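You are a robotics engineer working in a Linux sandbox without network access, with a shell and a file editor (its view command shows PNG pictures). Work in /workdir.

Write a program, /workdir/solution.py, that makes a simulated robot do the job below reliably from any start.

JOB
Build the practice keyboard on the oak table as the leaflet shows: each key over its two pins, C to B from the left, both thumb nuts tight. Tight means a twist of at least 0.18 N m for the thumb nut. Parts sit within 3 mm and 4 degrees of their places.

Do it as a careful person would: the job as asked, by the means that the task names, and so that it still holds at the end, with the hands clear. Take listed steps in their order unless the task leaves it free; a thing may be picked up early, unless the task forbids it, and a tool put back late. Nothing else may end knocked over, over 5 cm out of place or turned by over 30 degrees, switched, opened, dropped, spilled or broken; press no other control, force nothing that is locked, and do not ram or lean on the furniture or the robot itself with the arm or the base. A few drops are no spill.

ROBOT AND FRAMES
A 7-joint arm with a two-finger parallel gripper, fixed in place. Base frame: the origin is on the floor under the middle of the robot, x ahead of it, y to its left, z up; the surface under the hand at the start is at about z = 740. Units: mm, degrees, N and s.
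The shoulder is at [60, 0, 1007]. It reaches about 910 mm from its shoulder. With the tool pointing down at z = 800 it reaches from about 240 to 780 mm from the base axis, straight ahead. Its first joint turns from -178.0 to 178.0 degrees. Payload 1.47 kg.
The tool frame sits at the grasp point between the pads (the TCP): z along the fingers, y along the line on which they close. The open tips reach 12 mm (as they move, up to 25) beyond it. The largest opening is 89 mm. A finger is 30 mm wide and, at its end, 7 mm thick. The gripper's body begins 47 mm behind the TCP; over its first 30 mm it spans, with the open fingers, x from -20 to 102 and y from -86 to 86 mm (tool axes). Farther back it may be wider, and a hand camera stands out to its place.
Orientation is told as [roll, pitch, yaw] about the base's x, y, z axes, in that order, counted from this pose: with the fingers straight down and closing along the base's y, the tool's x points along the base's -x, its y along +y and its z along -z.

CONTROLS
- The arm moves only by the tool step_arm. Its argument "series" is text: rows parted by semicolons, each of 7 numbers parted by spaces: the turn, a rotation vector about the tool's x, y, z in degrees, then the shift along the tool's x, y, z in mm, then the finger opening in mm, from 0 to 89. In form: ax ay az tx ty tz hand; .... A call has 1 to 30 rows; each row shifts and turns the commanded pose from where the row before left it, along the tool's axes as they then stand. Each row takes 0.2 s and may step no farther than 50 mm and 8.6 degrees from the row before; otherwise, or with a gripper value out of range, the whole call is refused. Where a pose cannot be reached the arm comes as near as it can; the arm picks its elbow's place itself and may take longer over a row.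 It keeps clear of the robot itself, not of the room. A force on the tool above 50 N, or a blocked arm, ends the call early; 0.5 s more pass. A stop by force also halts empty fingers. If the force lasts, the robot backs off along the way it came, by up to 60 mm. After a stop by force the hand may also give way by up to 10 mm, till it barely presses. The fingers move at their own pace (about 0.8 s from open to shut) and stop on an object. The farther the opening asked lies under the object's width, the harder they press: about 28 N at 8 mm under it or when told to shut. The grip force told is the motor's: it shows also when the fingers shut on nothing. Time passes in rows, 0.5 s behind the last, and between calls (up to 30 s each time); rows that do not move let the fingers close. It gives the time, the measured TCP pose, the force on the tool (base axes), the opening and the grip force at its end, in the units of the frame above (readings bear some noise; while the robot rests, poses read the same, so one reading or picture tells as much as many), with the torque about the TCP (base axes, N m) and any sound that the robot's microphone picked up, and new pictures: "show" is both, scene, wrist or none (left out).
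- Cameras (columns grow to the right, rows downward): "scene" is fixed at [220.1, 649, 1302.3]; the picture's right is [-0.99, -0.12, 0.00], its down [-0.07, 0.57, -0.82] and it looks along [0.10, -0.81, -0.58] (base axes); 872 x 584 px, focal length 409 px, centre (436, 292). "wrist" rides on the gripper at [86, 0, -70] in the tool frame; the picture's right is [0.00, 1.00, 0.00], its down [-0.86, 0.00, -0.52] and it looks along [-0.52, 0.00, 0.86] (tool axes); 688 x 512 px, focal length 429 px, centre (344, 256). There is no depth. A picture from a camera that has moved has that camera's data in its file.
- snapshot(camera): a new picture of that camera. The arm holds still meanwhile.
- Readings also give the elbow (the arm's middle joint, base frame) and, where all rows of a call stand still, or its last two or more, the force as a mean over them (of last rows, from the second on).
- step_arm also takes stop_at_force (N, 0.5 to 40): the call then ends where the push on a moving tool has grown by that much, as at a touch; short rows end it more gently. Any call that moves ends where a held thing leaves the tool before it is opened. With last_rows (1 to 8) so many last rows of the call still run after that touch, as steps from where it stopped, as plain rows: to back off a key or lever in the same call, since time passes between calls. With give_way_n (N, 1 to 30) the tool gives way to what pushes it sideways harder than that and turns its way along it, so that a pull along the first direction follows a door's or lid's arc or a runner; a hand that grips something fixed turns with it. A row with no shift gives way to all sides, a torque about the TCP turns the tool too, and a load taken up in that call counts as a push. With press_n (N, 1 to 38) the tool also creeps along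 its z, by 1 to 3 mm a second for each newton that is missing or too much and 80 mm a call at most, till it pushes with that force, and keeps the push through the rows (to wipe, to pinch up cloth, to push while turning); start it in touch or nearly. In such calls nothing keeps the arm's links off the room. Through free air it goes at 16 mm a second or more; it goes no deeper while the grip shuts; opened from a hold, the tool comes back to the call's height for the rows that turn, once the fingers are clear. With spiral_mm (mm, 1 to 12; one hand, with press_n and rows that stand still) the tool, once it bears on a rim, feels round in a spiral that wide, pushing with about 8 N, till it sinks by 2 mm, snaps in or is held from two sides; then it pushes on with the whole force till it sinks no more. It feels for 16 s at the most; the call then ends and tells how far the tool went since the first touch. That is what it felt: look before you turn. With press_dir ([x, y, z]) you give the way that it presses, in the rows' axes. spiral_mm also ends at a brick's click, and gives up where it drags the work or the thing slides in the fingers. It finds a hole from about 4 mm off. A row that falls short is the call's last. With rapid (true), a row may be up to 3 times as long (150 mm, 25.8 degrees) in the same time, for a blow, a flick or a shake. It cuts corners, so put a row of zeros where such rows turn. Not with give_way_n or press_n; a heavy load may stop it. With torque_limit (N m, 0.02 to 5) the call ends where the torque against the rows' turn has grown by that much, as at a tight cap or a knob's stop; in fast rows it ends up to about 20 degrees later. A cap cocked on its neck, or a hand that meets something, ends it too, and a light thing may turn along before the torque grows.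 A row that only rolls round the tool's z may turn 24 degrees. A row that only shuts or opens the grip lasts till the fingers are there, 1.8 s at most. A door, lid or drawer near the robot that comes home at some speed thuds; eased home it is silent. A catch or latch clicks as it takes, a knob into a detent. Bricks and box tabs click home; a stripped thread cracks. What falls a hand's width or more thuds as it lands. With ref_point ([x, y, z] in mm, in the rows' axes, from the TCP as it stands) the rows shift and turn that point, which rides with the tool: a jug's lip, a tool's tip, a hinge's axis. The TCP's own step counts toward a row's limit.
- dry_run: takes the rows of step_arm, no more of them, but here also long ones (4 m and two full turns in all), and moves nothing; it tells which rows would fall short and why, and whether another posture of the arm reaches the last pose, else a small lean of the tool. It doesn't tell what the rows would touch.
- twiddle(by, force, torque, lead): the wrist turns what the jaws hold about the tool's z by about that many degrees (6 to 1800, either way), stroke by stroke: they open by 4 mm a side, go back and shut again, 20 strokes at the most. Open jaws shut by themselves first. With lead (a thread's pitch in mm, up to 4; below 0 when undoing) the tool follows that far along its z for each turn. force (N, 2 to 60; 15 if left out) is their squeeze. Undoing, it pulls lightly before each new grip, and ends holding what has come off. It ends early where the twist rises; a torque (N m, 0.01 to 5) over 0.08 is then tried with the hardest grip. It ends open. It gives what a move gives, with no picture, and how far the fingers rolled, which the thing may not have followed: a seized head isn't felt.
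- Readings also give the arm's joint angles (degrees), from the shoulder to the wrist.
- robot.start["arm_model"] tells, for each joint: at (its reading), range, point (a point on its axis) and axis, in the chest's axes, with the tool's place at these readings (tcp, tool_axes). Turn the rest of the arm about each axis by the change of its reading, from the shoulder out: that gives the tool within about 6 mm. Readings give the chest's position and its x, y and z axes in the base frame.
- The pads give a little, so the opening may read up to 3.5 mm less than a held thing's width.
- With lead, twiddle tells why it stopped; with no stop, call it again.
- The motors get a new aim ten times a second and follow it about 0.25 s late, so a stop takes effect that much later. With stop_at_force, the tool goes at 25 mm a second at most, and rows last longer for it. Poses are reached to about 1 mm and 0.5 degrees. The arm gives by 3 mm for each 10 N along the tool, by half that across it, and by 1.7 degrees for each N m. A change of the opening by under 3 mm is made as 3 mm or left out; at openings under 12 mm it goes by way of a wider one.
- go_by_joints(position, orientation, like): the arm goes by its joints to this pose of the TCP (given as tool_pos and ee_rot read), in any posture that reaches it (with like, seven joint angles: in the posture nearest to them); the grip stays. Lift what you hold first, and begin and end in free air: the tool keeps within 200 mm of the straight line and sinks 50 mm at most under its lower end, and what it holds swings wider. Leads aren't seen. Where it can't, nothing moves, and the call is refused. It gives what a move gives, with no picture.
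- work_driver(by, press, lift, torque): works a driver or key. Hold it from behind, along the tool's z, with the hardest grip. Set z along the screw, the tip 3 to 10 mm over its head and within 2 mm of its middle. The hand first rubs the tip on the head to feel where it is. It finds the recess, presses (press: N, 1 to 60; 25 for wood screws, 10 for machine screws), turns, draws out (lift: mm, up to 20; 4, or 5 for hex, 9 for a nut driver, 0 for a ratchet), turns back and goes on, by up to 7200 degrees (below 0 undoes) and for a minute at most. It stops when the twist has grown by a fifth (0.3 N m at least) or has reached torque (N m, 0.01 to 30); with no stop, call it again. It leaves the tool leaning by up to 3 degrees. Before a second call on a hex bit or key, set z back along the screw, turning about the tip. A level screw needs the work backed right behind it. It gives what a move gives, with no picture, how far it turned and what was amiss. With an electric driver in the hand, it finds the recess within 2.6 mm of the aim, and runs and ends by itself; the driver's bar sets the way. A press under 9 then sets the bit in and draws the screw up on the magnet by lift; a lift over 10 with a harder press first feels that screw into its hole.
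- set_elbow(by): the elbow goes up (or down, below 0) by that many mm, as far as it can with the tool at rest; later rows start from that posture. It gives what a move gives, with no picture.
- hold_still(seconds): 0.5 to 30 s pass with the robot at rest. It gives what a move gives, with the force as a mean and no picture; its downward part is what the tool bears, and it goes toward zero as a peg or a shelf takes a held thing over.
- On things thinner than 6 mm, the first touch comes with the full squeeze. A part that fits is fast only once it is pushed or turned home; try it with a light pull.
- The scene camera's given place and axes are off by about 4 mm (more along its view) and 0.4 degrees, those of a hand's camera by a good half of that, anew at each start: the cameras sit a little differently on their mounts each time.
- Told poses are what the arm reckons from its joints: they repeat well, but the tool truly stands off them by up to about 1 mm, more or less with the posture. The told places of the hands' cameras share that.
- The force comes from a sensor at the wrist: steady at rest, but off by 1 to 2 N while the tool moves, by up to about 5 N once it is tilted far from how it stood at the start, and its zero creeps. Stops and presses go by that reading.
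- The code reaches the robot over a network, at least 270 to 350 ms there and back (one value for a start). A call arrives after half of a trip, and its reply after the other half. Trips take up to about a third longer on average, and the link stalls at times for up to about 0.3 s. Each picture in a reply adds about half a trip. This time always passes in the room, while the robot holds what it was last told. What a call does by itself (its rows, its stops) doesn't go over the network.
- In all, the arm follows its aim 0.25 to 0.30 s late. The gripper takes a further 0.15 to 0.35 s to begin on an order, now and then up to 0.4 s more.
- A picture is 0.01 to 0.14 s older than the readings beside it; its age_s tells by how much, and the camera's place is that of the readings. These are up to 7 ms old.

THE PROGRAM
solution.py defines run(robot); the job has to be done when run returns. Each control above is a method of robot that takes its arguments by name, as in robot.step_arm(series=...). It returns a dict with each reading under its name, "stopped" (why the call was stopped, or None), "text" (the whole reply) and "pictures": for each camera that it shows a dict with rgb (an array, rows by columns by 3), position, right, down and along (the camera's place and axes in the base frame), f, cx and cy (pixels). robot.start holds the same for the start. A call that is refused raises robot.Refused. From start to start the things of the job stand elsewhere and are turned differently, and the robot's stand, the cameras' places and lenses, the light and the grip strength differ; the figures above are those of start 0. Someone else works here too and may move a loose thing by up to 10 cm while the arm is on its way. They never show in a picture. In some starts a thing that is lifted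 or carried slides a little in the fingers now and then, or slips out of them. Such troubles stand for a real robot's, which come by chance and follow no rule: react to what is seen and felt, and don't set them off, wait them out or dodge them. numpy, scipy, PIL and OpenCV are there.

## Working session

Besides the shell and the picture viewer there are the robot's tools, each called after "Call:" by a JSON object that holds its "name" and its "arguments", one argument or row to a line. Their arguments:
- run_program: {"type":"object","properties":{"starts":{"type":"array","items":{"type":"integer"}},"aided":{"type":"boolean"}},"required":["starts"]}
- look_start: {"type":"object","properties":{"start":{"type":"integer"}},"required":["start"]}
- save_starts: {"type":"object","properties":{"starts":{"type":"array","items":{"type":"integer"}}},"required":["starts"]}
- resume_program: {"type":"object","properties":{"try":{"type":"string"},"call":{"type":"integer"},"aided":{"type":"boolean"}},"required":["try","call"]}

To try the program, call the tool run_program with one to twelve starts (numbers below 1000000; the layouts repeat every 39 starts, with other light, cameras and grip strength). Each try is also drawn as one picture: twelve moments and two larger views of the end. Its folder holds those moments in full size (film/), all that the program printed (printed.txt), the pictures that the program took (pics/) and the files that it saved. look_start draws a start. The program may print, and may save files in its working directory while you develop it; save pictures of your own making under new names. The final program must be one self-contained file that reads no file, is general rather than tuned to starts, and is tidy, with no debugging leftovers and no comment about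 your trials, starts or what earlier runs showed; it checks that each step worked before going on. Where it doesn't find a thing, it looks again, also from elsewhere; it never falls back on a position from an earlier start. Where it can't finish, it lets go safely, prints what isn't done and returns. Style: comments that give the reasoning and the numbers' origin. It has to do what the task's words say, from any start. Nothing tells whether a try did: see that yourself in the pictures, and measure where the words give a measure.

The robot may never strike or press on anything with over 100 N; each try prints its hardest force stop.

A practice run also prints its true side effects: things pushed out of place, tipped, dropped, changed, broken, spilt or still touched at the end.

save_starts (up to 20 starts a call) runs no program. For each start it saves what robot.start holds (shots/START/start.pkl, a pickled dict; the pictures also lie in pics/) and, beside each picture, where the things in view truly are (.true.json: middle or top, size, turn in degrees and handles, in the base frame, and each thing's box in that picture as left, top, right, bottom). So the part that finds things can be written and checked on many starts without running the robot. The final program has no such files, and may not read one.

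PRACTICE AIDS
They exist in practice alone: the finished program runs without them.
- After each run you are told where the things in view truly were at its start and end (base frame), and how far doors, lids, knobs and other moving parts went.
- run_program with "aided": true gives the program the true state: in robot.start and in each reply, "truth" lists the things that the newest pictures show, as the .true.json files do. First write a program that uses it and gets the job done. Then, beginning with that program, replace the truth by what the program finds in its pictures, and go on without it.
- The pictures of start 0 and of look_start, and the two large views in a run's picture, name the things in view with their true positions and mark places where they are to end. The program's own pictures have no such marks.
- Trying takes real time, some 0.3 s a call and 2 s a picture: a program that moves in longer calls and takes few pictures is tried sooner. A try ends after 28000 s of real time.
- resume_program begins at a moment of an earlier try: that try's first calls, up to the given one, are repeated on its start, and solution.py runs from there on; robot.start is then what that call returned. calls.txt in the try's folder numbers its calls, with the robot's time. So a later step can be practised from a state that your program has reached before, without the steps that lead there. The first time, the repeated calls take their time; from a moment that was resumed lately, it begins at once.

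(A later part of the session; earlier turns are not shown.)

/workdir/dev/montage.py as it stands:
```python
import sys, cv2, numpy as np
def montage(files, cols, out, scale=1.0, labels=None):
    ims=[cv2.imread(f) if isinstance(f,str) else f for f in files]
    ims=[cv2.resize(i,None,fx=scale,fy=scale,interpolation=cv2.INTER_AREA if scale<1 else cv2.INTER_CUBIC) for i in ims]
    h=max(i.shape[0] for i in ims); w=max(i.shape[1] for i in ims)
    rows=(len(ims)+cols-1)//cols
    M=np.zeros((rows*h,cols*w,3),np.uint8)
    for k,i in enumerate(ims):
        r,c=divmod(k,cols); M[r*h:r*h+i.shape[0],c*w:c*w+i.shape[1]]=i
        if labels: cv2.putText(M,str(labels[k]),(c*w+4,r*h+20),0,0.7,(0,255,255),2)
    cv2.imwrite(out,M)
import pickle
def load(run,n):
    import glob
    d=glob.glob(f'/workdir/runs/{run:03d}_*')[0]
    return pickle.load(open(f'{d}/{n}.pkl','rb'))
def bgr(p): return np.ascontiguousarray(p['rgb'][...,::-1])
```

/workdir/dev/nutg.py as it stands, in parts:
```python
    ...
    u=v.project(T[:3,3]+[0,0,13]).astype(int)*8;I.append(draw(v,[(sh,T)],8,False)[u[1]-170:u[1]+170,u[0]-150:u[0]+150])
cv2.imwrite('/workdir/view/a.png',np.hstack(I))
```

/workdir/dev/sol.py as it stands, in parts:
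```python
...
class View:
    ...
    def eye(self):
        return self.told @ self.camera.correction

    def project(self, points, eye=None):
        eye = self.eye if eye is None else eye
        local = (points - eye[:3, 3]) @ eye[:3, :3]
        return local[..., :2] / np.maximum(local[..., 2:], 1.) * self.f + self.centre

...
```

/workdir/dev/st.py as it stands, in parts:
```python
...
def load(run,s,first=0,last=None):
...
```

```bash
cd /workdir/src; cat b_things.py; sed -n 282,335p f_job.py
```

```text
# ---------------------------------------------------------------- the things
# All sizes were triangulated from hand-camera pictures of the kit.

TABLE = 740.
# Heights over the table: where the keys, blocks, rail and nuts come to rest, and the tops of pins and studs.
KEY_SEAT, BLOCK_SEAT, RAIL_SEAT, NUT_SEAT = 29., 17., 49., 63.
KEY_TOP, PIN_TOP, STUD_TOP = 47., 56.2, 74.7
STUD_X, STUD_Y = -14., 98.

# An octave is 164 wide.  As on a piano, C to E share their 3/7 of it among five tails, F to B the rest among seven.
HEAD_PITCH = 164 / 7
SLOTS = ([82 - (k + .5) * 3 * HEAD_PITCH / 5 for k in range(5)]
         + [82 - 3 * HEAD_PITCH - (k + .5) * 4 * HEAD_PITCH / 7 for k in range(7)])
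# Each white key: its slot and the hue of its dot.
WHITES = {'C': (0, 3), 'D': (2, 28), 'E': (4, 52), 'F': (5, 120), 'G': (7, 215), 'A': (9, 280), 'B': (11, 338)}

RED, GREEN, BLUE, GREY = np.array([[1., 0, 0], [0, 1, 0], [0, 0, 1], [.4, .4, .2]])
ANY = np.zeros(3)


def oblong(x, length, width, z):
    return np.array([[x + a * length / 2, b * width / 2, z] for a, b in ((-1, -1), (1, -1), (1, 1), (-1, 1))])


def circle(x, r, z, n=12):
    a = np.arange(n) * 2 * np.pi / n
    return np.c_[x + r * np.cos(a), r * np.sin(a), np.full(n, z)]


def on_sides(profile):
    """The same patch on both sides of a key's tail, from its outline in x and height."""
    return [(np.c_[profile[:, 0], np.full(len(profile), y), profile[:, 1]], -GREY) for y in (-6.2, 6.2)]


class Shape:
    """What a thing looks like: convex solids, and flat marks on its faces.  The marks that face up are its patches.

    Each comes with a tone, the mix of colours that is stronger inside its outline than outside (ANY: unknown).
    """

    def __init__(self, name, kind, solids, marks=(), holes=(), upright=None, quarters=0, turn=np.eye(4)):
        self.name, self.kind, self.solids, self.marks, self.holes = name, kind, solids, marks, holes
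        # For a thing that has fallen over: its upright shape, by how many quarters it has turned, and that turn.
        self.upright, self.quarters, self.turn = upright or self, quarters, turn
        self.corners, body = np.vstack([points for points, _ in solids]), solids[0][0]
        (self.front, _, _), (self.back, _, self.height) = self.corners.min(0), self.corners.max(0)
        self.width, self.middle = np.ptp(body[:, 1]), np.array([(self.front + self.back) / 2, 0, self.height / 2])
        self.top = body[:, 2].max()
        self.patches = [mark for mark in marks if mark[0][:, 2].min() > self.top - 1]
        # Lying on a head that stands proud, it sinks about the head's rear edge till its back end is on the table.
        edge, proud = solids[-1][0][:, 0].max(), body[:, 2].min() - self.corners[:, 2].min()
        self.rest = pose(edge, pitch=np.degrees(np.arctan2(proud, self.back - edge))) @ pose(-edge)


@cache
def rolled(shape, quarters):
    """The shape as it lies after rolling over to its right by so many quarter turns."""
    if not quarters:
        return shape
    turn = pose(roll=90 * quarters)
    across = apply(turn, shape.solids[0][0])[:, 1]
    T = pose(0, -(across.min() + across.max()) / 2, -apply(turn, shape.corners)[:, 2].min()) @ turn
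    solids, marks = ([(apply(T, points), tone) for points, tone in pieces] for pieces in (shape.solids, shape.marks))
    return Shape(shape.name, shape.kind, solids, marks, (), shape, quarters, T)


# Two slots go through each key, and two lead weights show on its sides.
KEY_MARKS = [(oblong(x, length, 3.7, z), -GREY) for z in (0, 18) for x, length in ((0, 5), (47, 8.6))] \
    + [mark for x in (76.5, 92.5) for mark in on_sides(circle(x, 6.2, 0) + [0, 9, 0])]


def white_key(name):
    shift = 82 - (list(WHITES).index(name) + .5) * HEAD_PITCH - SLOTS[WHITES[name][0]]
    solids = [(box(-100, 102, -6.2, 6.2, 0, 18), ANY), (box(-148.5, -98, shift - 11.25, shift + 11.25, 0, 18), ANY)]
    shape = Shape(name + ' key', 'white', solids, KEY_MARKS, (0, 47))
    shape.hue, shape.dot = WHITES[name][1], circle(-131, 7, 18) + [0, shift, 0]
    return shape


WHITE_KEYS = {name: white_key(name) for name in WHITES}
SHARP = Shape('sharp', 'sharp',
              [(box(-26, 102, -6.2, 6.2, 0, 18), ANY),
               (np.vstack([box(-96, -24, -6.2, 6.2, 0, 18), box(-90.5, -24, -5, 5, 18, 30)]), ANY)],
              KEY_MARKS + on_sides(oblong(-60, 72, 24, 0) + [0, 18, 0]), (0, 47))
BLOCK = Shape('end block', 'block',
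              [(np.vstack([box(-104, 115.5, -14, 14, 0, 32), box(-134.5, -104, -14, 14, 0, 14.5)]), ANY)],
              [(circle(x, 3.75, z), -GREY) for z in (0, 32) for x in (0, 91)], (0, 91))
RAIL = Shape('key rail', 'rail', [(box(-111, 111, -7.5, 7.5, 0, 14), ANY)],
             [(circle(x, 3.75, 14), -RED) for x in (-98, 98)], (-98, 98))
# A nut's side has the table's colour, so only its top is looked for.
NUT = Shape('thumb nut', 'nut', [(circle(0, 12.9, 14, 24), ANY)], [(circle(0, 3.2, 14), -RED)], (0,))
# Under its disc of 10 mm is a collar of 4 mm.  On its rim, the nut has the collar toward x.
NUT_ON_RIM = Shape(NUT.name, NUT.kind,
                   [(apply(pose(z=12.9, pitch=90), np.vstack([circle(0, r, x, 16) for x in ends])), ANY)
                    for r, ends in ((12.9, (-5, 5)), (7.5, (5, 9)))], upright=NUT, quarters=1)
NUT_UPTURNED = Shape(NUT.name, NUT.kind, [(circle(0, 12.9, 10, 24), ANY)],
                     [(circle(0, 7.9, 14, 24), GREY), *NUT.marks], upright=NUT, quarters=2)
# The frame is known by its three felts.  BOARD and PINS enclose it.
FRAME = Shape('frame', 'frame',
              [(box(-141, -78.3, -82, 82, 17, 19), -RED), (box(80, 98, -82, 82, 27.7, 29), -RED),
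               (box(-3, 3, -82, 82, 27.6, 29), -GREEN)])
BOARD = Shape('board', 'frame', [(box(-157, 109, -113, 113, 0, 17.5), ANY), (box(-157, 109, -84, 84, 0, 30), ANY),
                                 (box(-157, -146, -113, 113, 0, 35), ANY)])
PINS = Shape('pins', 'frame', [(box(x - 3, x + 3, -80, 80, 0, PIN_TOP), ANY) for x in (0, 47)]
             + [(box(x - 5, x + 5, y - 5, y + 5, 0, STUD_TOP), ANY) for x in (STUD_X, 77) for y in (-STUD_Y, STUD_Y)])
# The room given to a part that stands on end.
POLE = Shape('pole', 'pole', [(box(-40, 40, -40, 40, 0, 280), ANY)])
# The leaflet leans back on a stand; its origin is the middle of its lower edge.
LEAFLET = np.array([[x, y, z] for x, z in ((0, 0), (160, 268), (175, 0)) for y in (-222, 222)], float)

SIDES = {'left': STUD_Y, 'right': -STUD_Y}
Place = namedtuple('Place', 'name shape pose')
# The leaflet's steps 2 to 6; its step 1 is the frame, which lies ready.
STEPS = [[Place(name + ' key', WHITE_KEYS[name], pose(0, SLOTS[slot], KEY_SEAT)) for name, (slot, _) in WHITES.items()],
         [Place(name + ' sharp', SHARP, pose(0, SLOTS[WHITES[name][0] + 1], KEY_SEAT)) for name in 'CDFGA'],
         [Place(side + ' end block', BLOCK, pose(STUD_X, y, BLOCK_SEAT)) for side, y in SIDES.items()],
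         [Place('key rail', RAIL, pose(STUD_X, 0, RAIL_SEAT, 90))],
         [Place(side + ' thumb nut', NUT, pose(STUD_X, y, NUT_SEAT)) for side, y in SIDES.items()]]


    def put_down(self, place):
        """Lower the held part the last few millimetres on to the table, and leave it."""
        arm = self.arm
        self.feel(raised(place, -2) @ inv(self.held.pose), 2, 3)
        arm.grip(arm.width + 8)
        self.held = None
        self.move(arm.aim @ pose(z=-CARRY))

    def carry_to(self, place):
        T = place @ inv(self.held.pose)
        self.travel(raised(T, CARRY))
        self.move(raised(T, 25))

    def lay_aside(self):
        """Lay the held part on the nearest free spot, where it is ready if possible.  Returns it as it lies."""
        part = Part(self.held.shape, self.arm.at @ self.held.pose)
        for place in self.free_spots(part) + self.free_spots(part, False):
            T = place @ inv(self.held.pose)
            if self.room(apply(T, hand_points(self.arm.width + 8))) > 1 \
                    and self.can_reach(T, raised(T, CARRY), T @ pose(z=-CARRY)):
                self.carry_to(place)
                self.put_down(place)
                self.loose.append(Part(part.shape, place))
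                return self.loose[-1]
        raise Trouble(f'there is no room to lay the {part.shape.name} down')

    def standing_room(self, part):
        """A pose on end for a fallen part, in which the hand can leave it and take it again from its top side."""
        upright = part.shape.upright
        tools = inv(part.shape.turn) @ slanting_grasp(part.shape).tool, slanting_grasp(upright).tool
        options = []
        for spot, along, yaw in product(self.spots, (-70, 0, 70), range(0, 360, 45)):
            foot = apply(spot, [along, 0, 0])
            stand = pose(*foot, yaw, 90) @ pose(-upright.back, 0, -upright.top / 2)
            poses = [T for tool in tools for T in (stand @ tool, raised(stand @ tool, CARRY),
                                                   stand @ tool @ pose(z=-CARRY))]
            # Best is far from other things, from the ends of the arm's reach, and from the mast on its left.
            wrists = [(apply(T, [0, 0, -270]), arc_of(T)[3]) for T in poses]
            strain = max(abs(radius(p) - 480) + abs(turn) / 2 + 4 * max(bearing(p) - 60, 0) for p, turn in wrists)
            if self.room(foot, part) > 15:
                options.append((strain - min(self.room(foot, part), 150), stand, poses))
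        for _, stand, poses in sorted(options, key=lambda option: option[0]):
            if self.room(np.array([apply(T, hand_points(45)) for T in poses]), part) > 15 and self.can_reach(*poses):
                return stand
        raise Trouble(f'there is no room to turn the {upright.name} over')

    def turn_over(self, part):
        """Right a fallen part.  The fingers cannot lay it on a side that they hold, so it is stood on end between."""
        upright, stand = part.shape.upright, self.standing_room(part)
        self.take(part, slanting_grasp(part.shape))
        self.lift()
        self.carry_to(stand @ inv(part.shape.turn))
        self.put_down(stand @ inv(part.shape.turn))
        grasp, pole = slanting_grasp(upright), Part(POLE, pose(*apply(stand, upright.middle)[:2], TABLE))
```

```bash
cd /workdir/src; sed -n 1,290p d_vision.py
```

```text
# ---------------------------------------------------------------- seeing

def sample(image, uv):
    """Colours at pixel positions of any array shape (pixel centres lie at +0.5)."""
    flat = (uv.reshape(-1, 2) - .5).astype(np.float32)
    padded = np.pad(flat, ((0, -len(flat) % 512), (0, 0))).reshape(-1, 512, 2)
    out = cv2.remap(image, padded, None, cv2.INTER_LINEAR, borderMode=cv2.BORDER_REPLICATE)
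    return out.reshape(-1, *image.shape[2:])[:len(flat)].reshape(*uv.shape[:-1], *image.shape[2:])


def camera_pose(picture):
    u, _, v = np.linalg.svd(np.array([picture['right'], picture['down'], picture['along']]).T)
    T = np.eye(4)
    T[:3, :3], T[:3, 3] = u @ v, picture['position']
    return T


class Camera:
    """The hand camera's place on the tool as told, the correction for how it really sits, and its white balance."""

    def __init__(self, picture, tool):
        self.on_tool = inv(tool) @ camera_pose(picture)
        self.reset()

    def reset(self):
        self.correction, self.gain = np.eye(4), np.ones(3, np.float32)

    def balance(self, views, frame):
        """Take out the colour cast.  The front felt never glares; in plain light its colours are 1 : 1.65 : 1.17."""
        gain = np.array([1, 1.65, 1.17]) / tint(views, frame, grid(pose(z=19), np.arange(-130, -88, 8),
                                                                  np.arange(-70, 71, 10)).reshape(-1, 3))
        self.gain = (gain / gain.min()).astype(np.float32)


class View:
    def __init__(self, picture, opening, camera):
        self.image = picture['rgb'].astype(np.float32)
        self.f, self.centre = picture['f'], np.array([picture['cx'], picture['cy']])
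        self.camera, self.told = camera, camera_pose(picture)
        self.tool = self.told @ inv(camera.on_tool)
        self.clear = np.zeros(self.image.shape[:2], np.uint8)
        self.clear[3:-3, 3:-3] = 1
        # Each finger hides the outline of a pad that widens into a knuckle.
        tip, inner = tip_length(opening), opening / 2
        for side in (-1, 1):
            for thick, start, end, half in ((8, 1, -24, 16), (14, -19, -46, 16), (60, -46, -62, 20)):
                self.hide(apply(self.tool, box(-half, half, side * inner, side * (inner + thick),
                                               tip + start, tip + end)))

    def hide(self, corners):
        """Leave out the part of the picture that this convex thing fills."""
        fill = np.linspace(corners[:, None], corners[None], 12).reshape(-1, 3)
        fill = fill[(fill - self.eye[:3, 3]) @ self.eye[:3, 2] > 5]
        if len(fill):
            cv2.fillConvexPoly(self.clear, cv2.convexHull(np.round(self.project(fill)).astype(np.int32)), 0)

    @cached_property
    def holes(self):
        return find_holes(self)

    @cached_property
    def ridges(self):
        """How clear an edge (0 to 1) runs within a pixel of each place in the picture."""
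        slope = np.hypot(*np.gradient(cv2.GaussianBlur(self.image, (0, 0), .8), axis=(0, 1))).max(2)
        return cv2.GaussianBlur(np.clip(slope / 4 - .5, 0, 1) * self.clear, (0, 0), .8)

    @property
    def eye(self):
        return self.told @ self.camera.correction

    def project(self, points, eye=None):
        eye = self.eye if eye is None else eye
        local = (points - eye[:3, 3]) @ eye[:3, :3]
        return local[..., :2] / np.maximum(local[..., 2:], 1.) * self.f + self.centre

    def on_level(self, uv, z):
        """Where the rays through these pixels meet the height z."""
        eye = self.eye
        rays = np.c_[(uv - self.centre) / self.f, np.ones(len(uv))] @ eye[:3, :3].T
        return eye[:3, 3] + rays * (z - eye[2, 3]) / np.minimum(rays[:, 2:], -.05)

    def sees(self, uv):
        return sample(self.clear, uv) > 0

    def colours(self, points):
        uv = self.project(points)
        return np.minimum(sample(self.image, uv) * self.camera.gain, 255), self.sees(uv)


def grid(T, xs, ys):
    return apply(T, np.stack(np.broadcast_arrays(xs[:, None], ys[None, :], 0.), -1))


def mosaic(views, points):
    """Mean colour of these points over the views, and whether any view shows them."""
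    total, count = 0, 0
    for view in views:
        colour, seen = view.colours(points)
        total, count = total + colour * seen[..., None], count + seen
    return total / np.maximum(count, 1)[..., None], count > 0


def outline(shape, T, view):
    """Points on the edges that the view shows of a shape at T, their outward normals in the picture, and tones."""
    spacing = 6 * np.linalg.norm(apply(T, shape.solids[0][0].mean(0)) - view.eye[:3, 3]) / view.f
    pieces = shape.solids + shape.patches
    flat = [view.project(apply(T, corners)).astype(np.float32) for corners, _ in pieces]
    rings = [cv2.convexHull(uv, returnPoints=False)[:, 0] for uv in flat]
    sides = []
    for uv, ring in zip(flat, rings):
        along = uv[np.roll(ring, -1)] - uv[ring]
        sides.append(np.c_[along[:, 1], -along[:, 0]] / (np.linalg.norm(along, axis=1)[:, None] + 1e-9))
    points, normals, tones, owner = [], [], [], []
    for k, ((corners, tone), ring) in enumerate(zip(pieces, rings)):
        for a, b, normal in zip(corners[ring], corners[np.roll(ring, -1)], sides[k]):
            # Holes are small but tell the most, so they are sampled more densely.
            n = int(np.ceil(np.linalg.norm(b - a) / spacing * (1 if k < len(shape.solids) else 2)))
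            points.append(a + (b - a) * (np.arange(n)[:, None] + 1) / (n + 1))
            normals += [normal] * n
            tones += [tone] * n
            owner += [k] * n
    points, normals, tones, owner = np.vstack(points), np.array(normals), np.array(tones), np.array(owner)
    uv = view.project(apply(T, points))
    keep = view.sees(uv + 3 * normals) & view.sees(uv - 3 * normals)
    for k in range(len(shape.solids)):
        hidden = np.all(((uv[:, None] - flat[k][rings[k]]) * sides[k]).sum(2) < 1.5, axis=1)
        keep &= ~(hidden & (owner != k) & (owner < len(shape.solids)))
    return points[keep], normals[keep], tones[keep], owner[keep]


def find_edges(view, uv, normals, tones, reach):
    """The offset (pixels, outward) and strength of the clearest edge within reach of each point."""
    steps = np.arange(-reach - 1.5, reach + 1.51, .5)
    across = normals[:, ::-1] * [1, -1]
    line = uv[:, None] + steps[:, None] * normals[:, None]
    profile = sum(sample(view.image, line + k * across[:, None]) for k in (-1, 0, 1)) / 3
    drop, steps = profile[:, :-3] - profile[:, 3:], steps[:-3] + .75
    strength = np.where(tones.any(1)[:, None], np.maximum((drop * tones[:, None]).sum(2), 0),
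                        np.linalg.norm(drop, axis=2) / 1.5)
    best = (strength * (1 - .3 * (steps / (reach + 1)) ** 2)).argmax(1)
    peak = strength[np.arange(len(uv)), best]
    weight = np.maximum(strength - peak[:, None] / 2, 0) * (abs(steps - steps[best][:, None]) <= 1.5)
    return (weight * steps).sum(1) / (weight.sum(1) + 1e-9), peak


EDGE = 6.   # grey levels across 1.5 pixels; grain and wood figure stay under it
ON_TABLE = np.array([10, 10, 1e-3, 1e-3, 1e-3, 5])


def fit(shape, T, views, leeway=ON_TABLE, reaches=(3, 1.5), calibrate=False):
    """Move a shape from T till its edges lie on those in the views.

    leeway is how far it is expected to be off (shift and turn in its own axes).  With calibrate, the camera's
    correction is fitted too.  Returns the pose and, for each piece, [edge points in view, those that agree].
    """
    camera = views[0].camera
    leeway = np.r_[leeway, 5, 5, 5, .5, .5, .5] if calibrate else np.asarray(leeway, float)
    start, mount, x = T, camera.correction, np.zeros(len(leeway))

    def state(x):
        return start @ twist(x[:3], x[3:6]), mount @ twist(x[6:9], x[9:]) if calibrate else mount

    def misses(x):
        T, correction = state(x)
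        return np.concatenate([((view.project(apply(T, points), view.told @ correction) - target) * normals).sum(1)
                               for view, points, target, normals in matches])

    tally = np.zeros((len(shape.solids + shape.patches), 2))
    for reach in reaches:
        matches, owners, tally = [], [], tally * 0
        for view in views:
            points, normals, tones, owner = outline(shape, T, view)
            if len(points):
                uv = view.project(apply(T, points))
                offset, strength = find_edges(view, uv, normals, tones, reach)
                clear = strength > EDGE
                matches.append((view, points[clear], (uv + offset[:, None] * normals)[clear], normals[clear]))
                owners += list(owner[clear])
                np.add.at(tally[:, 0], owner, 1)
        if len(owners) < 8:
            return T, tally
        for scale in (reach, reach / 2, .5):
            miss = misses(x)
            J = np.stack([(misses(x + 1e-3 * unit) - miss) / 1e-3 for unit in np.eye(len(x))], 1)
            weight = 1 / (1 + (miss / scale) ** 2)
            x = x - np.linalg.solve(J.T @ (J * weight[:, None]) + np.diag(1 / leeway ** 2),
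                                    J.T @ (weight * miss) + x / leeway ** 2)
        T, camera.correction = state(x)
        np.add.at(tally[:, 1], owners, abs(misses(x)) < 1.2)
    return T, tally


def agreement(tally):
    return tally[:, 1].sum() / max(tally[:, 0].sum(), 1)


def find_frame(views):
    """The frame's pose from its front felt, a green patch of 164 by 63, or None."""
    cell = 2.5
    xs, ys = np.arange(-300, 900, cell), np.arange(-800, 900, cell)
    colour, seen = mosaic(views, grid(pose(z=TABLE + 19), xs, ys))
    green = seen & (colour[..., 1] > 1.15 * colour[..., 0] + 5) & (colour[..., 1] > colour[..., 2] + 5)
    best = (.6, None)
    for contour in cv2.findContours(green.astype(np.uint8), cv2.RETR_EXTERNAL, cv2.CHAIN_APPROX_SIMPLE)[0]:
        corners = cv2.boxPoints(cv2.minAreaRect(contour))[:, ::-1] * cell + [xs[0], ys[0]]
        short, long = sorted((corners[1] - corners[0], corners[2] - corners[1]), key=np.linalg.norm)
        if abs(np.linalg.norm(long) - 164) < 25 and abs(np.linalg.norm(short) - 63) < 20:
            for way in (short, -short):
                guess = pose(*corners.mean(0), TABLE, np.degrees(np.arctan2(way[1], way[0]))) @ pose(x=109.6)
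                T, tally = fit(FRAME, guess, views, reaches=(10, 5, 3), leeway=[10, 10, 5, 1e-3, 1e-3, 5])
                best = max(best, (agreement(tally) + .3, T), key=lambda pair: pair[0])
    return None if best[1] is None else pose(*best[1][:2, 3], TABLE, yaw_of(best[1]))


def find_holes(view):
    """Pixels of dark spots that are lighter all round at 5.4 mm: just beyond any hole, just within any part."""
    cell, height, width = .7, *view.clear.shape
    foot = view.eye[:2, 3]
    corners = view.on_level(np.array([[0, 0], [width, 0], [0, height], [width, height]]), 762)[:, :2]
    low, high = np.maximum(corners.min(0), foot - 450), np.minimum(corners.max(0), foot + 450)
    points = grid(pose(z=762), np.arange(low[0], high[0], cell), np.arange(low[1], high[1], cell))
    colour, seen = view.colours(points)
    light = cv2.GaussianBlur(np.log(colour + 12), (0, 0), 1.2)
    ring = cv2.circle(np.zeros((17, 17), np.uint8), (8, 8), 8, 1)
    depth = (cv2.erode(light, ring) - light).max(2) * cv2.erode(seen.astype(np.uint8), ring)
    found = []
    for i, j in np.argwhere((depth > .15) & (depth == cv2.dilate(depth, np.ones((13, 13))))):
        near = np.s_[max(i - 7, 0):i + 8, max(j - 7, 0):j + 8]
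        weight = np.maximum(depth[near] - .2 * depth[i, j], 0)
        found.append((points[near] * weight[..., None]).sum((0, 1)) / weight.sum())
    return view.project(np.reshape(found, (-1, 3)))


class Part:
    def __init__(self, shape, T, score=1.):
        self.shape, self.pose, self.score = shape, T, score

    @property
    def middle(self):
        return apply(self.pose, self.shape.middle)

    @property
    def flat(self):
        """Whether it lies on the bare table with both ends."""
        corners = self.shape.corners
        z, front = apply(self.pose, corners)[:, 2] - corners[:, 2].min(), corners[:, 0] < self.shape.middle[0]
        return max(z[front].min(), z[~front].min()) < TABLE + 6 and abs(self.pose[2, 1]) < .2

    def holds(self, points, margin=0.):
        """Which of these points lie inside it, or within the margin (one for each of its axes, if need be)."""
        local = apply(inv(self.pose), points)
        return np.any([np.all((local > corners.min(0) - margin) & (local < corners.max(0) + margin), -1)
                       for corners, _ in self.shape.solids], 0)

    def covers(self, points, margin):
        return self.holds(points, np.array([margin, margin, np.inf]))

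    @property
    def spine(self):
        shape = self.shape
        return apply(self.pose, [[x, 0, shape.top - 6] for x in np.linspace(shape.front + 8, shape.back - 8, 30)])


def tint(views, T, points):
    """Median colour of these points of a part, or NaN where no view shows them."""
    colours = [c for colour, seen in (view.colours(apply(T, points)) for view in views) for c in colour[seen]]
    return np.median(colours, 0) + 4 if colours else np.full(3, np.nan)


def right_colours(shape, T, views):
    """Colours are compared as ratios, which exposure hardly changes.

    Against red, the table has 0.6 to 0.8 of green and 0.3 to 0.55 of blue, a key's tail over 0.83 and 0.54.
    """
    def along(z, *xs):
        return tint(views, T, [[x, 0, z] for x in xs])

    if shape.kind in ('white', 'sharp'):
        tail, end = along(18, 10, 18, 26, 34), along(18, 60, 72, 84, 94)
        if not tail[1] > .8 * tail[0] or not tail[2] > .48 * tail[0] or end[1] < max(.79 * end[0], .5 * tail[1]):
            return False
        top = along(shape.height, -35, -45, -55, -65, -75, -85)
        if shape.kind == 'white':
            return top[2] > .8 * top[0] and top[1] > .6 * tail[1]
        return top[2] > .6 * top[0] and top[1] < .9 * tail[1]
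    if shape.kind == 'nut':
        ring = circle(0, 5.6 if shape.quarters else 8, 14)
        top = tint(views, T, ring)
        plain = any(seen.all() and np.ptp(colour[:, 0]) < .3 * top[0]
                    for colour, seen in (view.colours(apply(T, ring)) for view in views))
```

```bash
cd /workdir/src; sed -n 290,540p d_vision.py; cat ../dev/st.py ../dev/jb.py
```

```text
                    for colour, seen in (view.colours(apply(T, ring)) for view in views))
        return plain and top[1] > .66 * top[0] and top[2] < 1.02 * top[0] and top[0] > 90
    top = along(shape.height, -70, -45, -20, 20, 45, 70)
    return top[1] < .6 * top[0] if shape.kind == 'rail' else top[2] > .8 * top[0]


def dot_miss(shape, T, views):
    """How far (degrees) the hue of a white key's dot is from this key's; white and the grey letter add no hue."""
    disc = np.vstack([shape.dot, (shape.dot + shape.dot.mean(0)) / 2])
    colours = np.vstack([colour[seen] for colour, seen in (view.colours(apply(T, disc)) for view in views)])
    if len(colours) < 12:
        return 180.
    r, g, b = colours.mean(0) / tint(views, T, [[x, 0, 18] for x in (-50, -70, -90, -105, -115)])
    return abs(wrap(np.degrees(np.arctan2(np.sqrt(3) * (g - b), 2 * r - g - b)) - shape.hue))


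def upside_down(T, views):
    """Whether a block lies on its top.  Its holes go right through, so only the outline of its sloping nose tells."""
    shares = []
    for shape in (BLOCK, rolled(BLOCK, 2)):
        hits, fitted = [], fit(shape, T, views)[0]
        for view in views:
            points, normals, tones, _ = outline(shape, fitted, view)
            if (points[:, 0] < -108).any():
                offset, strength = find_edges(view, view.project(apply(fitted, points)), normals, tones, 2)
                hits += list(((strength > EDGE) & (abs(offset) < 1.2))[points[:, 0] < -108])
        shares.append((sum(hits) + 2) / (len(hits) + 4))
    return shares[1] > shares[0] + .1


def confirm(shape, T, views, reaches=(3, 1.5)):
    """The part, if the views bear out a shape lying about at T; else None."""
    T, tally = fit(shape, T, views, reaches=reaches)
    solids, holes = tally[:len(shape.solids)], tally[len(shape.solids):]
    if solids[:, 0].min() < 8 or holes[:, 0].sum() < 4 or not right_colours(shape, T, views):
        return None
    score = min(agreement(solids), (solids[:, 1] / solids[:, 0]).min() + .2, agreement(holes) + .25)
    if shape.kind == 'white':
        score -= dot_miss(shape, T, views) / 150
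    if shape is BLOCK and upside_down(T, views):
        shape = rolled(BLOCK, 2)
    return Part(shape, T, score) if score > (.7 if shape.kind in ('nut', 'rail') else .5) else None


def sits(shape, goal, view):
    """Whether the view, taken from over the back of the frame, shows the part seated at goal."""
    T, tally = fit(shape, goal, [view], [.7, .4, .5, .2, .3, .4], (4, 2))
    if agreement(tally[:len(shape.solids)]) < .5 or np.linalg.norm((T - goal)[:2, 3]) > 2.5:
        return False
    if shape.kind not in ('white', 'sharp'):
        return True
    # A key caught on its neighbour stands high in front, where the slanting view then shows it too far forward.
    y, front, plain = (shape.dot[:, 1].mean(), -148.5, -110) if shape.kind == 'white' else (0, -90.5, -70)
    own, inside, outside = (tint([view], goal, [[x, y + d, shape.height] for d in (-2, 0, 2)])
                            for x in (plain, front + 4.5, front - 7))
    return np.linalg.norm(outside - own) > 2 * np.linalg.norm(inside - own) + 20


def distinct(found):
    """One part for each place.  Any hole may pass for a nut, and an upturned nut for an upright one: these give way."""
    parts = []
    for part in sorted(found, key=lambda part: (part.shape.kind == 'nut', part.shape is NUT, -part.score)):
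        if not any(other.covers(part.spine, 2).any() for other in parts):
            parts.append(part)
    return parts


def find_parts(views, frame):
    """The parts that lie the right way up on the table.  Holes at the right distance suggest them."""
    found, holes = [], [view.holes for view in views]
    for shapes, z in (([SHARP, *WHITE_KEYS.values()], 18), ([BLOCK], 32), ([RAIL], 14), ([NUT, NUT_UPTURNED], 14)):
        spots = np.vstack([view.on_level(uv, TABLE + z) for view, uv in zip(views, holes)])
        spots = spots[~Part(BOARD, frame).covers(spots, 0) & (radius(spots.T) < REACH), :2]
        spots = spots[~np.tril(np.linalg.norm(spots[:, None] - spots, axis=2) < 2, -1).any(1)]
        first, last = shapes[0].holes[0], shapes[0].holes[-1]
        apart = np.linalg.norm(spots[:, None] - spots, axis=2)
        for i, j in np.argwhere(abs(apart - (last - first)) <= min(last - first, 3)):
            way = spots[j] - (spots[i] if i != j else SHOULDER)   # a nut is taken to face outward
            T = pose(*(spots[i] + spots[j]) / 2, TABLE, np.degrees(np.arctan2(way[1], way[0])))
            T = T @ pose(-(first + last) / 2)
            if any(part.shape in shapes and part.score > .75 and abs(part.pose - T)[:3, 3].max() < 4
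                   for part in found):
                continue
            near = [view for view in views
                    if view.colours(apply(T, [[x, 0, z] for x in (shapes[-1].front, 0, shapes[-1].back)]))[1].any()]
            for shape in shapes if near else ():
                if right_colours(shape, T, near) and (shape.kind != 'white' or dot_miss(shape, T, near) < 60):
                    found += filter(None, [confirm(shape, T, near, (4, 2, 1.5))])
    return distinct(found)


def straight_edges(views):
    """The ends of straight, roughly level edges that stand clear of the table, triangulated from the views."""
    slopes = [np.stack(np.gradient(cv2.GaussianBlur(view.image, (0, 0), 1), axis=(1, 0)), -1) for view in views]
    heights = TABLE + np.array([(a, b) for a, b in product(np.arange(-6, 110, 2.), repeat=2) if abs(a - b) < 50])
    edges = []
    for view in views:
        lines = [cv2.createLineSegmentDetector().detect(channel.astype(np.uint8))[0]
                 for channel in (view.image[..., 0], view.image[..., 2])]
        for ends in np.vstack([found for found in lines if found is not None]).reshape(-1, 2, 2) + .5:
            if np.linalg.norm(ends[1] - ends[0]) < 45 or not view.sees(np.linspace(*ends, 5)).all():
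                continue
            # Try all heights for the two ends: at the right ones every view has the same change of colour there.
            a, b = (view.on_level(np.tile(end, (len(heights), 1)), z[:, None]) for end, z in zip(ends, heights.T))
            points, changes = np.linspace(a, b, 12)[1:-1], []
            for other, slope in zip(views, slopes):
                uv = other.project(points)
                across = (uv[-1] - uv[0])[:, ::-1] * [1, -1] / np.linalg.norm(uv[-1] - uv[0], axis=1)[:, None]
                change = sum(sample(np.ascontiguousarray(slope[..., k]), uv) * across[:, k, None] for k in (0, 1))
                changes.append(change * other.sees(uv)[..., None])
            own = changes[views.index(view)]
            match = sum(np.minimum((change * own).sum(2) / ((own ** 2).sum(2) + 4), 1.2) for change in changes).mean(0)
            best = match.argmax()
            if match[best] > 2 and heights[best].mean() > TABLE + 8:
                edges.append(np.array([a[best], b[best]]))
    return edges


def askew(way, frame):
    """The angle between a direction and the nearest of the frame's axes."""
    return abs((np.degrees(np.arctan2(way[1], way[0])) - yaw_of(frame) + 45) % 90 - 45)


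def likeness(shape, T, tally, views):
    """How well a fitted shape, lying any way up, accounts for what the views show."""
    solids, patches = tally[:len(shape.solids)], tally[len(shape.solids):]
    r, g, b = tint(views, T, [[x, 0, shape.top] for x in (-12, 10, 18, 26, 34, 60)])
    if not {'rail': g < .6 * r, 'block': b > .8 * r}.get(shape.kind, g > .8 * r and b > .48 * r):
        return 0.
    score = min(agreement(solids), ((solids[:, 1] + 2) / (solids[:, 0] + 4)).min() + .3)
    if patches[:, 0].sum() > 10:
        score += .4 * (agreement(patches) - .5)
    if shape.kind == 'white':   # the ivory on its top is bluer than the wood under it
        blue = []
        for z, way in ((18, 1), (0, -1)):
            face = T @ shape.turn @ pose(-70, 0, z)
            facing = [view for view in views if way * apply(inv(face), view.eye[:3, 3])[2] > 50]
            r, _, b = tint(facing, face, [[x, 0, 0] for x in range(-45, 40, 5)])
            blue.append(way * (b / r - .72))
        score += np.clip(blue, -.1, .1)[~np.isnan(blue)].sum()
    return score


def poses_along(shape, lean, edges, views):
    """Poses that lay an upper edge of the shape, leaning so far sideways, along one of these; the likeliest first."""
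    guesses, slides = [], np.arange(shape.front + 20, shape.back - 20, 3.)
    for edge, turn, side in product(edges, (0, 180), (-.5, .5)):
        T = edge @ pose(yaw=turn, roll=lean) @ pose(0, side * shape.width, -shape.top)
        hits, count = np.zeros(len(slides)), 100.
        for view in views:
            uv = view.project(apply(T, outline(shape, T, view)[0] - slides[:, None, None] * [1, 0, 0]))
            if uv.size:
                hits, count = hits + sample(view.ridges, uv).sum(1), count + view.sees(uv).sum(1)
        guesses.append(((hits / count).max(), T @ pose(-slides[(hits / count).argmax()])))
    return [T for _, T in sorted(guesses, key=lambda guess: -guess[0])]


def find_fallen(views, wanted, known, frame, before):
    """Long parts that lie any way up, on the table or on other things; wanted tells how many of each shape.

    Edges that belong to nothing known suggest them, and so do the parts as they lay before.
    On the frame only what lies askew is told from the rest.
    """
    def accounted_for(points, margin, parts=known):
        on_frame = Part(BOARD, frame).covers(points, 6).mean() > .8 and askew(points[-1] - points[0], frame) < 2.5
        return on_frame or any(part.holds(points, margin).mean() > .6 for part in parts)

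    edges, options, found = [], [], []
    for ends in sorted(straight_edges(views), key=lambda ends: -np.linalg.norm(ends[1] - ends[0])):
        repeated = any(abs(apply(inv(edge), ends) * [0, 1, .5]).max() < 2 for edge in edges)
        if not repeated and not accounted_for(np.linspace(*ends, 10), np.array([5, 3, 12])):
            dx, dy, dz = ends[1] - ends[0]
            edges.append(pose(*ends.mean(0), *np.degrees([np.arctan2(dy, dx), -np.arctan2(dz, np.hypot(dx, dy))])))
    for upright, lean in product(wanted, (0, -30, 30)):
        # Only what does not clearly lie on a face is tried as leaning on something.
        if lean and max((part.score for part in options if part.shape.upright is upright), default=0) > .9:
            continue
        # The rail is the same upside down.
        for shape in (rolled(upright, quarters) for quarters in range(2 if upright is RAIL else 4)):
            guesses = [part.pose for part in before if part.shape is shape and not lean] \
                + poses_along(shape, lean, edges[:30], views)
            for T in [T for T in guesses if not accounted_for(Part(shape, T).spine, 0)][:4 if lean else 8]:
                T, tally = fit(shape, T, views, [10, 5, 8, 5, 4, 3], (6, 3, 1.5))
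                part = Part(shape, T, likeness(shape, T, tally, views) - abs(lean) / 300)
                if part.score > .65 and tally[:, 0].sum() > 150 and part.spine[:, 2].min() > TABLE:
                    options.append(part)
    for part in sorted(options, key=lambda part: -part.score):
        if sum(other.shape.upright is part.shape.upright for other in found) < wanted[part.shape.upright] \
                and not accounted_for(part.spine, 0) and not accounted_for(part.spine, np.array([0, 5, 20]), found):
            if part.flat:
                level = pose(*part.pose[:2, 3], TABLE, yaw_of(part.pose)) @ part.shape.rest
                part.pose = fit(part.shape, level, views)[0]
            # The rail's ends are alike; with the outer one as its back it is easier to reach.
            if part.shape.upright is RAIL and abs(wrap(yaw_of(part.pose) - bearing(part.middle))) > 90:
                part.pose = part.pose @ pose(yaw=180)
            found.append(part)
    return found


def brass_spots(views, z):
    """Places at this height that are yellower than the plain wood round them, the yellowest first."""
    xs, ys = np.arange(-300, 1000, 3.), np.arange(-800, 1000, 3.)
    colour, seen = mosaic(views, grid(pose(z=z), xs, ys))
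    r, g, b = np.moveaxis(colour.astype(np.float32) + 4, 2, 0)
    yellow = (g - b) / (r + 30)
    excess = cv2.GaussianBlur(yellow, (0, 0), 1.5) - cv2.GaussianBlur(yellow, (0, 0), 6)
    wood = cv2.blur((seen & (abs(g / r - .7) < .15) & (abs(b / r - .45) < .2)).astype(np.float32), (21, 21))
    peaks = np.argwhere((excess > .03) & (wood > .6) & (excess == cv2.dilate(excess, np.ones((9, 9)))))
    return [np.array([xs[i], ys[j], z]) for i, j in sorted(peaks, key=lambda ij: -excess[tuple(ij)])]


def find_tumbled(views, count, known):
    """So many nuts that stand on their rims."""
    found = []
    for spot in [spot for spot in brass_spots(views, TABLE + 18) if not any(p.covers(spot, 3) for p in known)][:6]:
        fits = [fit(NUT_ON_RIM, pose(*spot[:2], TABLE, yaw), views, [10, 10, 1e-3, 1e-3, 1e-3, 20], (6, 3, 1.5))
                for yaw in range(0, 360, 30)]
        T, tally = max(fits, key=lambda fitted: agreement(fitted[1]))
        r, g, b = tint(views, T, [[x, y, 24] for x in (-2, 2) for y in range(-8, 9, 2)])
        if agreement(tally) > .6 and tally[1, 0] > 3 and g > .7 * r and g - b > .33 * r:
            found.append(Part(NUT_ON_RIM, T, agreement(tally)))
    return sorted(found, key=lambda part: -part.score)[:count]


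def find_nuts_on_keys(views, known, frame):
    """Nuts that have fallen on the keyboard, where they may lie aslant on the pins."""
    found = []
    for view, shape in product(views, (NUT, NUT_UPTURNED)):
        spots = view.on_level(view.holes, TABLE + KEY_TOP + 2 + NUT.height)
        for spot in spots[Part(BOARD, frame).covers(spots, 0)]:
            T = pose(*spot[:2], TABLE + KEY_TOP + 2, yaw_of(frame))
            if right_colours(shape, T, [view]):
                T = fit(shape, T, views, [10, 10, 4, 10, 10, 1e-3], (10, 6, 3, 2))[0]
                found += filter(None, [confirm(shape, T, views)])
    known = known + [Part(NUT, frame @ place.pose) for place in STEPS[-1]]
    return [nut for nut in distinct(found) if not any(part.covers(nut.middle, 0) for part in known)]


def find_leaflet(views, frame):
    """The middle of the leaflet's lower edge: 443 mm of white paper that begin behind the frame."""
    best, xs, ys = (-np.inf, None), np.arange(110, 420, 3.), np.arange(-600, 600, 5.)
    colour, _ = mosaic(views, grid(frame @ pose(z=3), np.arange(-200, 720, 3.), np.arange(-750, 750, 3.)))
    paper = np.clip(colour.min(2) / (colour.max(2) + 20), .4, .75).astype(np.float32)
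    for yaw in range(-30, 31):
        strip = sample(paper, (grid(pose(yaw=yaw), xs, ys)[..., 1::-1] + [750, 200]) / 3 + .5)
        step = cv2.blur(strip[3:] - strip[:-3], (89, 2), borderType=cv2.BORDER_CONSTANT)
        i, j = np.unravel_index(step.argmax(), step.shape)
        best = max(best, (step[i, j], frame @ pose(yaw=yaw) @ pose(xs[i] + 3, ys[j])), key=lambda b: b[0])
    return best[1] if best[0] > .08 else None


import pickle,glob,numpy as np,cv2
from data import *
from montage import montage
SH={s.name:s for s in [*WHITE_KEYS.values(),SHARP,BLOCK,RAIL,NUT,FRAME]}
def load(run,s,first=0,last=None):
    d=f'/workdir/runs/{run:03d}_start{s}';S=pickle.load(open(d+'/state.pkl','rb'))
    cam=Camera.__new__(Camera);cam.gain=np.ones(3,np.float32);cam.__dict__.update(S['cam'])
    P=sorted(glob.glob(d+'/pics/*wrist.png'),key=lambda f:int(f.split('/')[-1].split('_')[0]));P=[pic(f) for f in P[len(P)-len(S['views']):][first:last]]
    V=[]
    for p,(told,op,label,fits) in zip(P,S['views'][first:last]):
        v=View(p,op,cam);v.label=label;v.fits=fits;V.append(v)
    return S,V
from st import *
def job_at(run,s,call=None):
    J=pickle.load(open(f'/workdir/runs/{run:03d}_start{s}/jobs.pkl','rb'))
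    S=J[call if call is not None else min(J)]
    st=pickle.load(open(f'/workdir/shots/{s%39}/start.pkl','rb'))
    class R: start=st
    j=Job(R);P=lambda p:Part(rolled(SH[p[0]],p[2] if p[2:] else 0),np.array(p[1]))
    j.frame,j.leaflet=np.array(S['frame']),np.array(S['leaflet']);j.loose=[P(p) for p in S['loose']];j.spots=[np.array(T) for T in S['spots']]
    j.camera.__dict__.update({k:np.array(v) for k,v in S['cam'].items()})
    j.todo=[[p for p in st if p.name in sum(S['todo'],[])] for st in STEPS];j.built=[Part(p.shape,j.frame@p.pose) for p in sum(STEPS,[]) if p.name not in sum(S['todo'],[])]
    return j
def calls(run,s): return sorted(pickle.load(open(f'/workdir/runs/{run:03d}_start{s}/jobs.pkl','rb')))
```

```bash
cd /workdir/dev; export PYTHONPATH=.:$PYTHONPATH; cat > /tmp/a.py <<'E'
from st import *
S,V=load(44,126)
P=np.array([542,244,750.])
ims=[]
for k in (77,78,80,97,98,99,100,101,111):
    v=V[k]; uv=v.project(P); im=v.image.astype(np.uint8)
    r=int(30*v.f/np.linalg.norm(v.eye[:3,3]-P))
    im=cv2.copyMakeBorder(im,200,200,200,200,0); x,y=(uv+200).astype(int)
    c=cv2.resize(im[y-r:y+r,x-r:x+r],(330,330),interpolation=cv2.INTER_CUBIC); cv2.putText(c,str(k),(5,20),0,.7,(255,0,0),2)
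    ims.append(c)
M=np.vstack([np.hstack(ims[i:i+3]) for i in (0,3,6)])
cv2.imwrite('/workdir/view/a.png',M[...,::-1])
E
python /tmp/a.py; cat ../src/e_plan.py
```

```text
# ---------------------------------------------------------------- room to move

def hand_points(opening):
    """Points on the outside of the fingers, knuckles, camera and wrist, in the tool's axes."""
    tip, inner = tip_length(opening), opening / 2
    fingers = [[x, side * (inner + out), tip - up] for x in np.linspace(-15, 15, 5) for side in (-1, 1)
               for out, up in ((0, 0), (3.5, 0), (7, 0), (7, 10), (10, 20), (12, 35))]
    return np.vstack([fingers, box(-20, 20, -inner - 42, inner + 42, tip - 50, -100), box(60, 105, -25, 25, -47, -100),
                      box(-65, -30, -20, 20, -90, -150), box(-50, 50, -50, 50, -150, -280)])


def part_points(shape):
    corners = np.vstack([corners for corners, _ in shape.solids])
    (_, right, _), (_, left, _) = corners.min(0), corners.max(0)
    return np.array([[x, y, 0] for x in np.linspace(shape.front, shape.back, 12) for y in (right, left)])


def gap_to(part, points):
    """About how far the points stay from a part; below zero inside it."""
    local, gaps = apply(inv(part.pose), points), []
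    for corners, _ in part.shape.solids:
        low = [*corners.min(0)[:2], -np.inf]
        gaps.append(np.maximum(low - local, local - corners.max(0)).max(-1).min())
    return min(gaps)


def gap_to_leaflet(leaflet, points):
    x, y, z = apply(inv(leaflet), points).reshape(-1, 3).T
    return np.max([abs(y) - 222, z - 268, .512 * z - .859 * x, x - 175], 0).min()


def arc_of(T):
    """A tool pose as radius, bearing, height, the wrist's turn against the bearing, lean and side lean."""
    yaw, pitch, roll = Rotation.from_matrix(T[:3, :3] * [1, -1, -1]).as_euler('ZYX', degrees=True)
    toward = bearing(T[:2, 3])
    return np.array([radius(T[:2, 3]), toward, T[2, 3], wrap(yaw - toward), -pitch, roll])


def stages(arcs):
    """The poses at these arcs.  A swing must stay within 200 mm of its chord, so a long one is made in two."""
    return [hand_pose(*polar(r, toward), z, toward + wrist, lean, side) for a, b in zip(arcs, arcs[1:])
            for r, toward, z, wrist, lean, side in np.linspace(a, b, int(abs(b[1] - a[1]) / 75) + 2)[1:]]


def blend(start, end):
    """Poses along the straight way, at most 10 mm and 3 degrees apart."""
    shift, turn = end[:3, 3] - start[:3, 3], turn_of(inv(start) @ end)
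    n = int(max(np.linalg.norm(shift) / 10, np.linalg.norm(turn) / 3)) + 1
    return [twist(shift * k / n, (0, 0, 0)) @ start @ twist((0, 0, 0), turn * k / n) for k in range(1, n + 1)]


class Grasp(namedtuple('Grasp', 'tool width opening side', defaults=[0])):
    """The tool's pose on a part, the part's width there, the opening round it, and the hand's sideways lean."""

    @property
    def eased(self):
        """The pose for letting go.  The pads tip a part by all their lean or by none of it; half is taken back."""
        return pose(roll=-self.side / 2) @ self.tool


@cache
def any_grasps(shape):
    """Grasps that will do to move a part, the deep and upright ones near its middle first.

    Leaning the hand adds up to 150 mm of reach.  Beyond 30 degrees sideways the upper finger would miss a key.
    The shallow grasps are for a part that lies against something lower than itself.
    """
    leans = [(lean, side, 20) for lean in (0, 15, 30, 45) for side in range(-30, 31, 5)] \
        + [(0, 0, 7), (15, 0, 9), (0, -30, 16), (0, 30, 16)]
    options, disc = [], shape in (NUT, NUT_UPTURNED)
    for corners, _ in shape.solids:
        (front, right, bottom), (back, left, top) = corners.min(0), corners.max(0)
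        edges = [np.linspace([front, y, top], [back, y, top], int(back - front)) for y in (right, left)]
        places = np.linspace(front + 11, back - 11, int(back - front) // 20 + 1)
        if disc:
            bottom, places = 0, (0, -4, 4, -8, 8, -11, 11)
        for x, turn, (lean, side, depth) in product(places, (0, 180), leans):
            # Leaning sideways, the fingers straddle the part's upper 9 mm.
            opening = (left - right) * np.cos(np.radians(side)) + 9 * np.sin(np.radians(abs(side))) + 8
            tool = pose(x, (left + right) / 2, top - 4.5, roll=side) @ hand_pose(0, 0, 0, turn, lean)
            fingers = hand_points(opening)
            tool = tool @ pose(z=(apply(tool, fingers)[:, 2].min() - max(bottom + 1.5, top - depth)) / -tool[2, 2])
            # Both pads have to cover 10 mm of a top edge; of a disc they touch only the middle.
            covered = [(abs(p[:, 0]) < 15) & (p[:, 2] < tip_length(opening) - 2.5)
                       for p in (apply(inv(tool), edge) for edge in edges)]
            if all(hits[10:15].all() if disc else hits.sum() >= 10 for hits in covered) \
                    and gap_to(Part(shape, np.eye(4)), apply(tool, fingers)) > 1:
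                rank = 3 * abs(side) + lean + abs(x) / 3 + 20 - depth
                options += [(rank, Grasp(pose(yaw=about) @ tool, left - right, opening, side))
                            for about in (range(0, 180, 15) if disc and not side else (0,))]
    return [grasp for _, grasp in sorted(options, key=lambda option: option[0])]


def tipping_grasps(shape):
    """Grasps across a fallen nut's disc, each with the pose in which the hand leaves it a quarter turn on.

    The hand can lean 60 degrees with the camera on top, 30 with it underneath.  From its rim a nut need only be
    tipped past 50 degrees.  The disc's middle lies just inside the fingertips, at the corner that ends lowest.
    """
    first, last, middle, inside, turns = {1: (-15, 60, 12.9, 6, (180, 167, 193)),
                                          2: (60, -30, 5, 3, sorted(range(-150, 181, 30), key=abs))}[shape.quarters]
    fingers, back = hand_points(NUT.width), pose(z=inside - tip_length(NUT.width))
    take, leave = hand_pose(0, 0, middle, 0, first) @ back, hand_pose(0, 0, 0, 0, last) @ back
    take = take @ pose((1.5 - apply(take, fingers)[:, 2].min()) / take[2, 0])
    leave = raised(leave, 1.5 - apply(leave, fingers)[:, 2].min())
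    return [(Grasp(pose(yaw=turn) @ take, NUT.width, 38), leave) for turn in turns]


def slanting_grasp(shape):
    """A grasp with the fingers leaning 45 degrees toward the back end.  Leaning the other way, they hold it on end."""
    return min((grasp for grasp in any_grasps(shape) if not grasp.side and grasp.tool[0, 2] > .7),
               key=lambda grasp: abs(grasp.tool[0, 3]))
```

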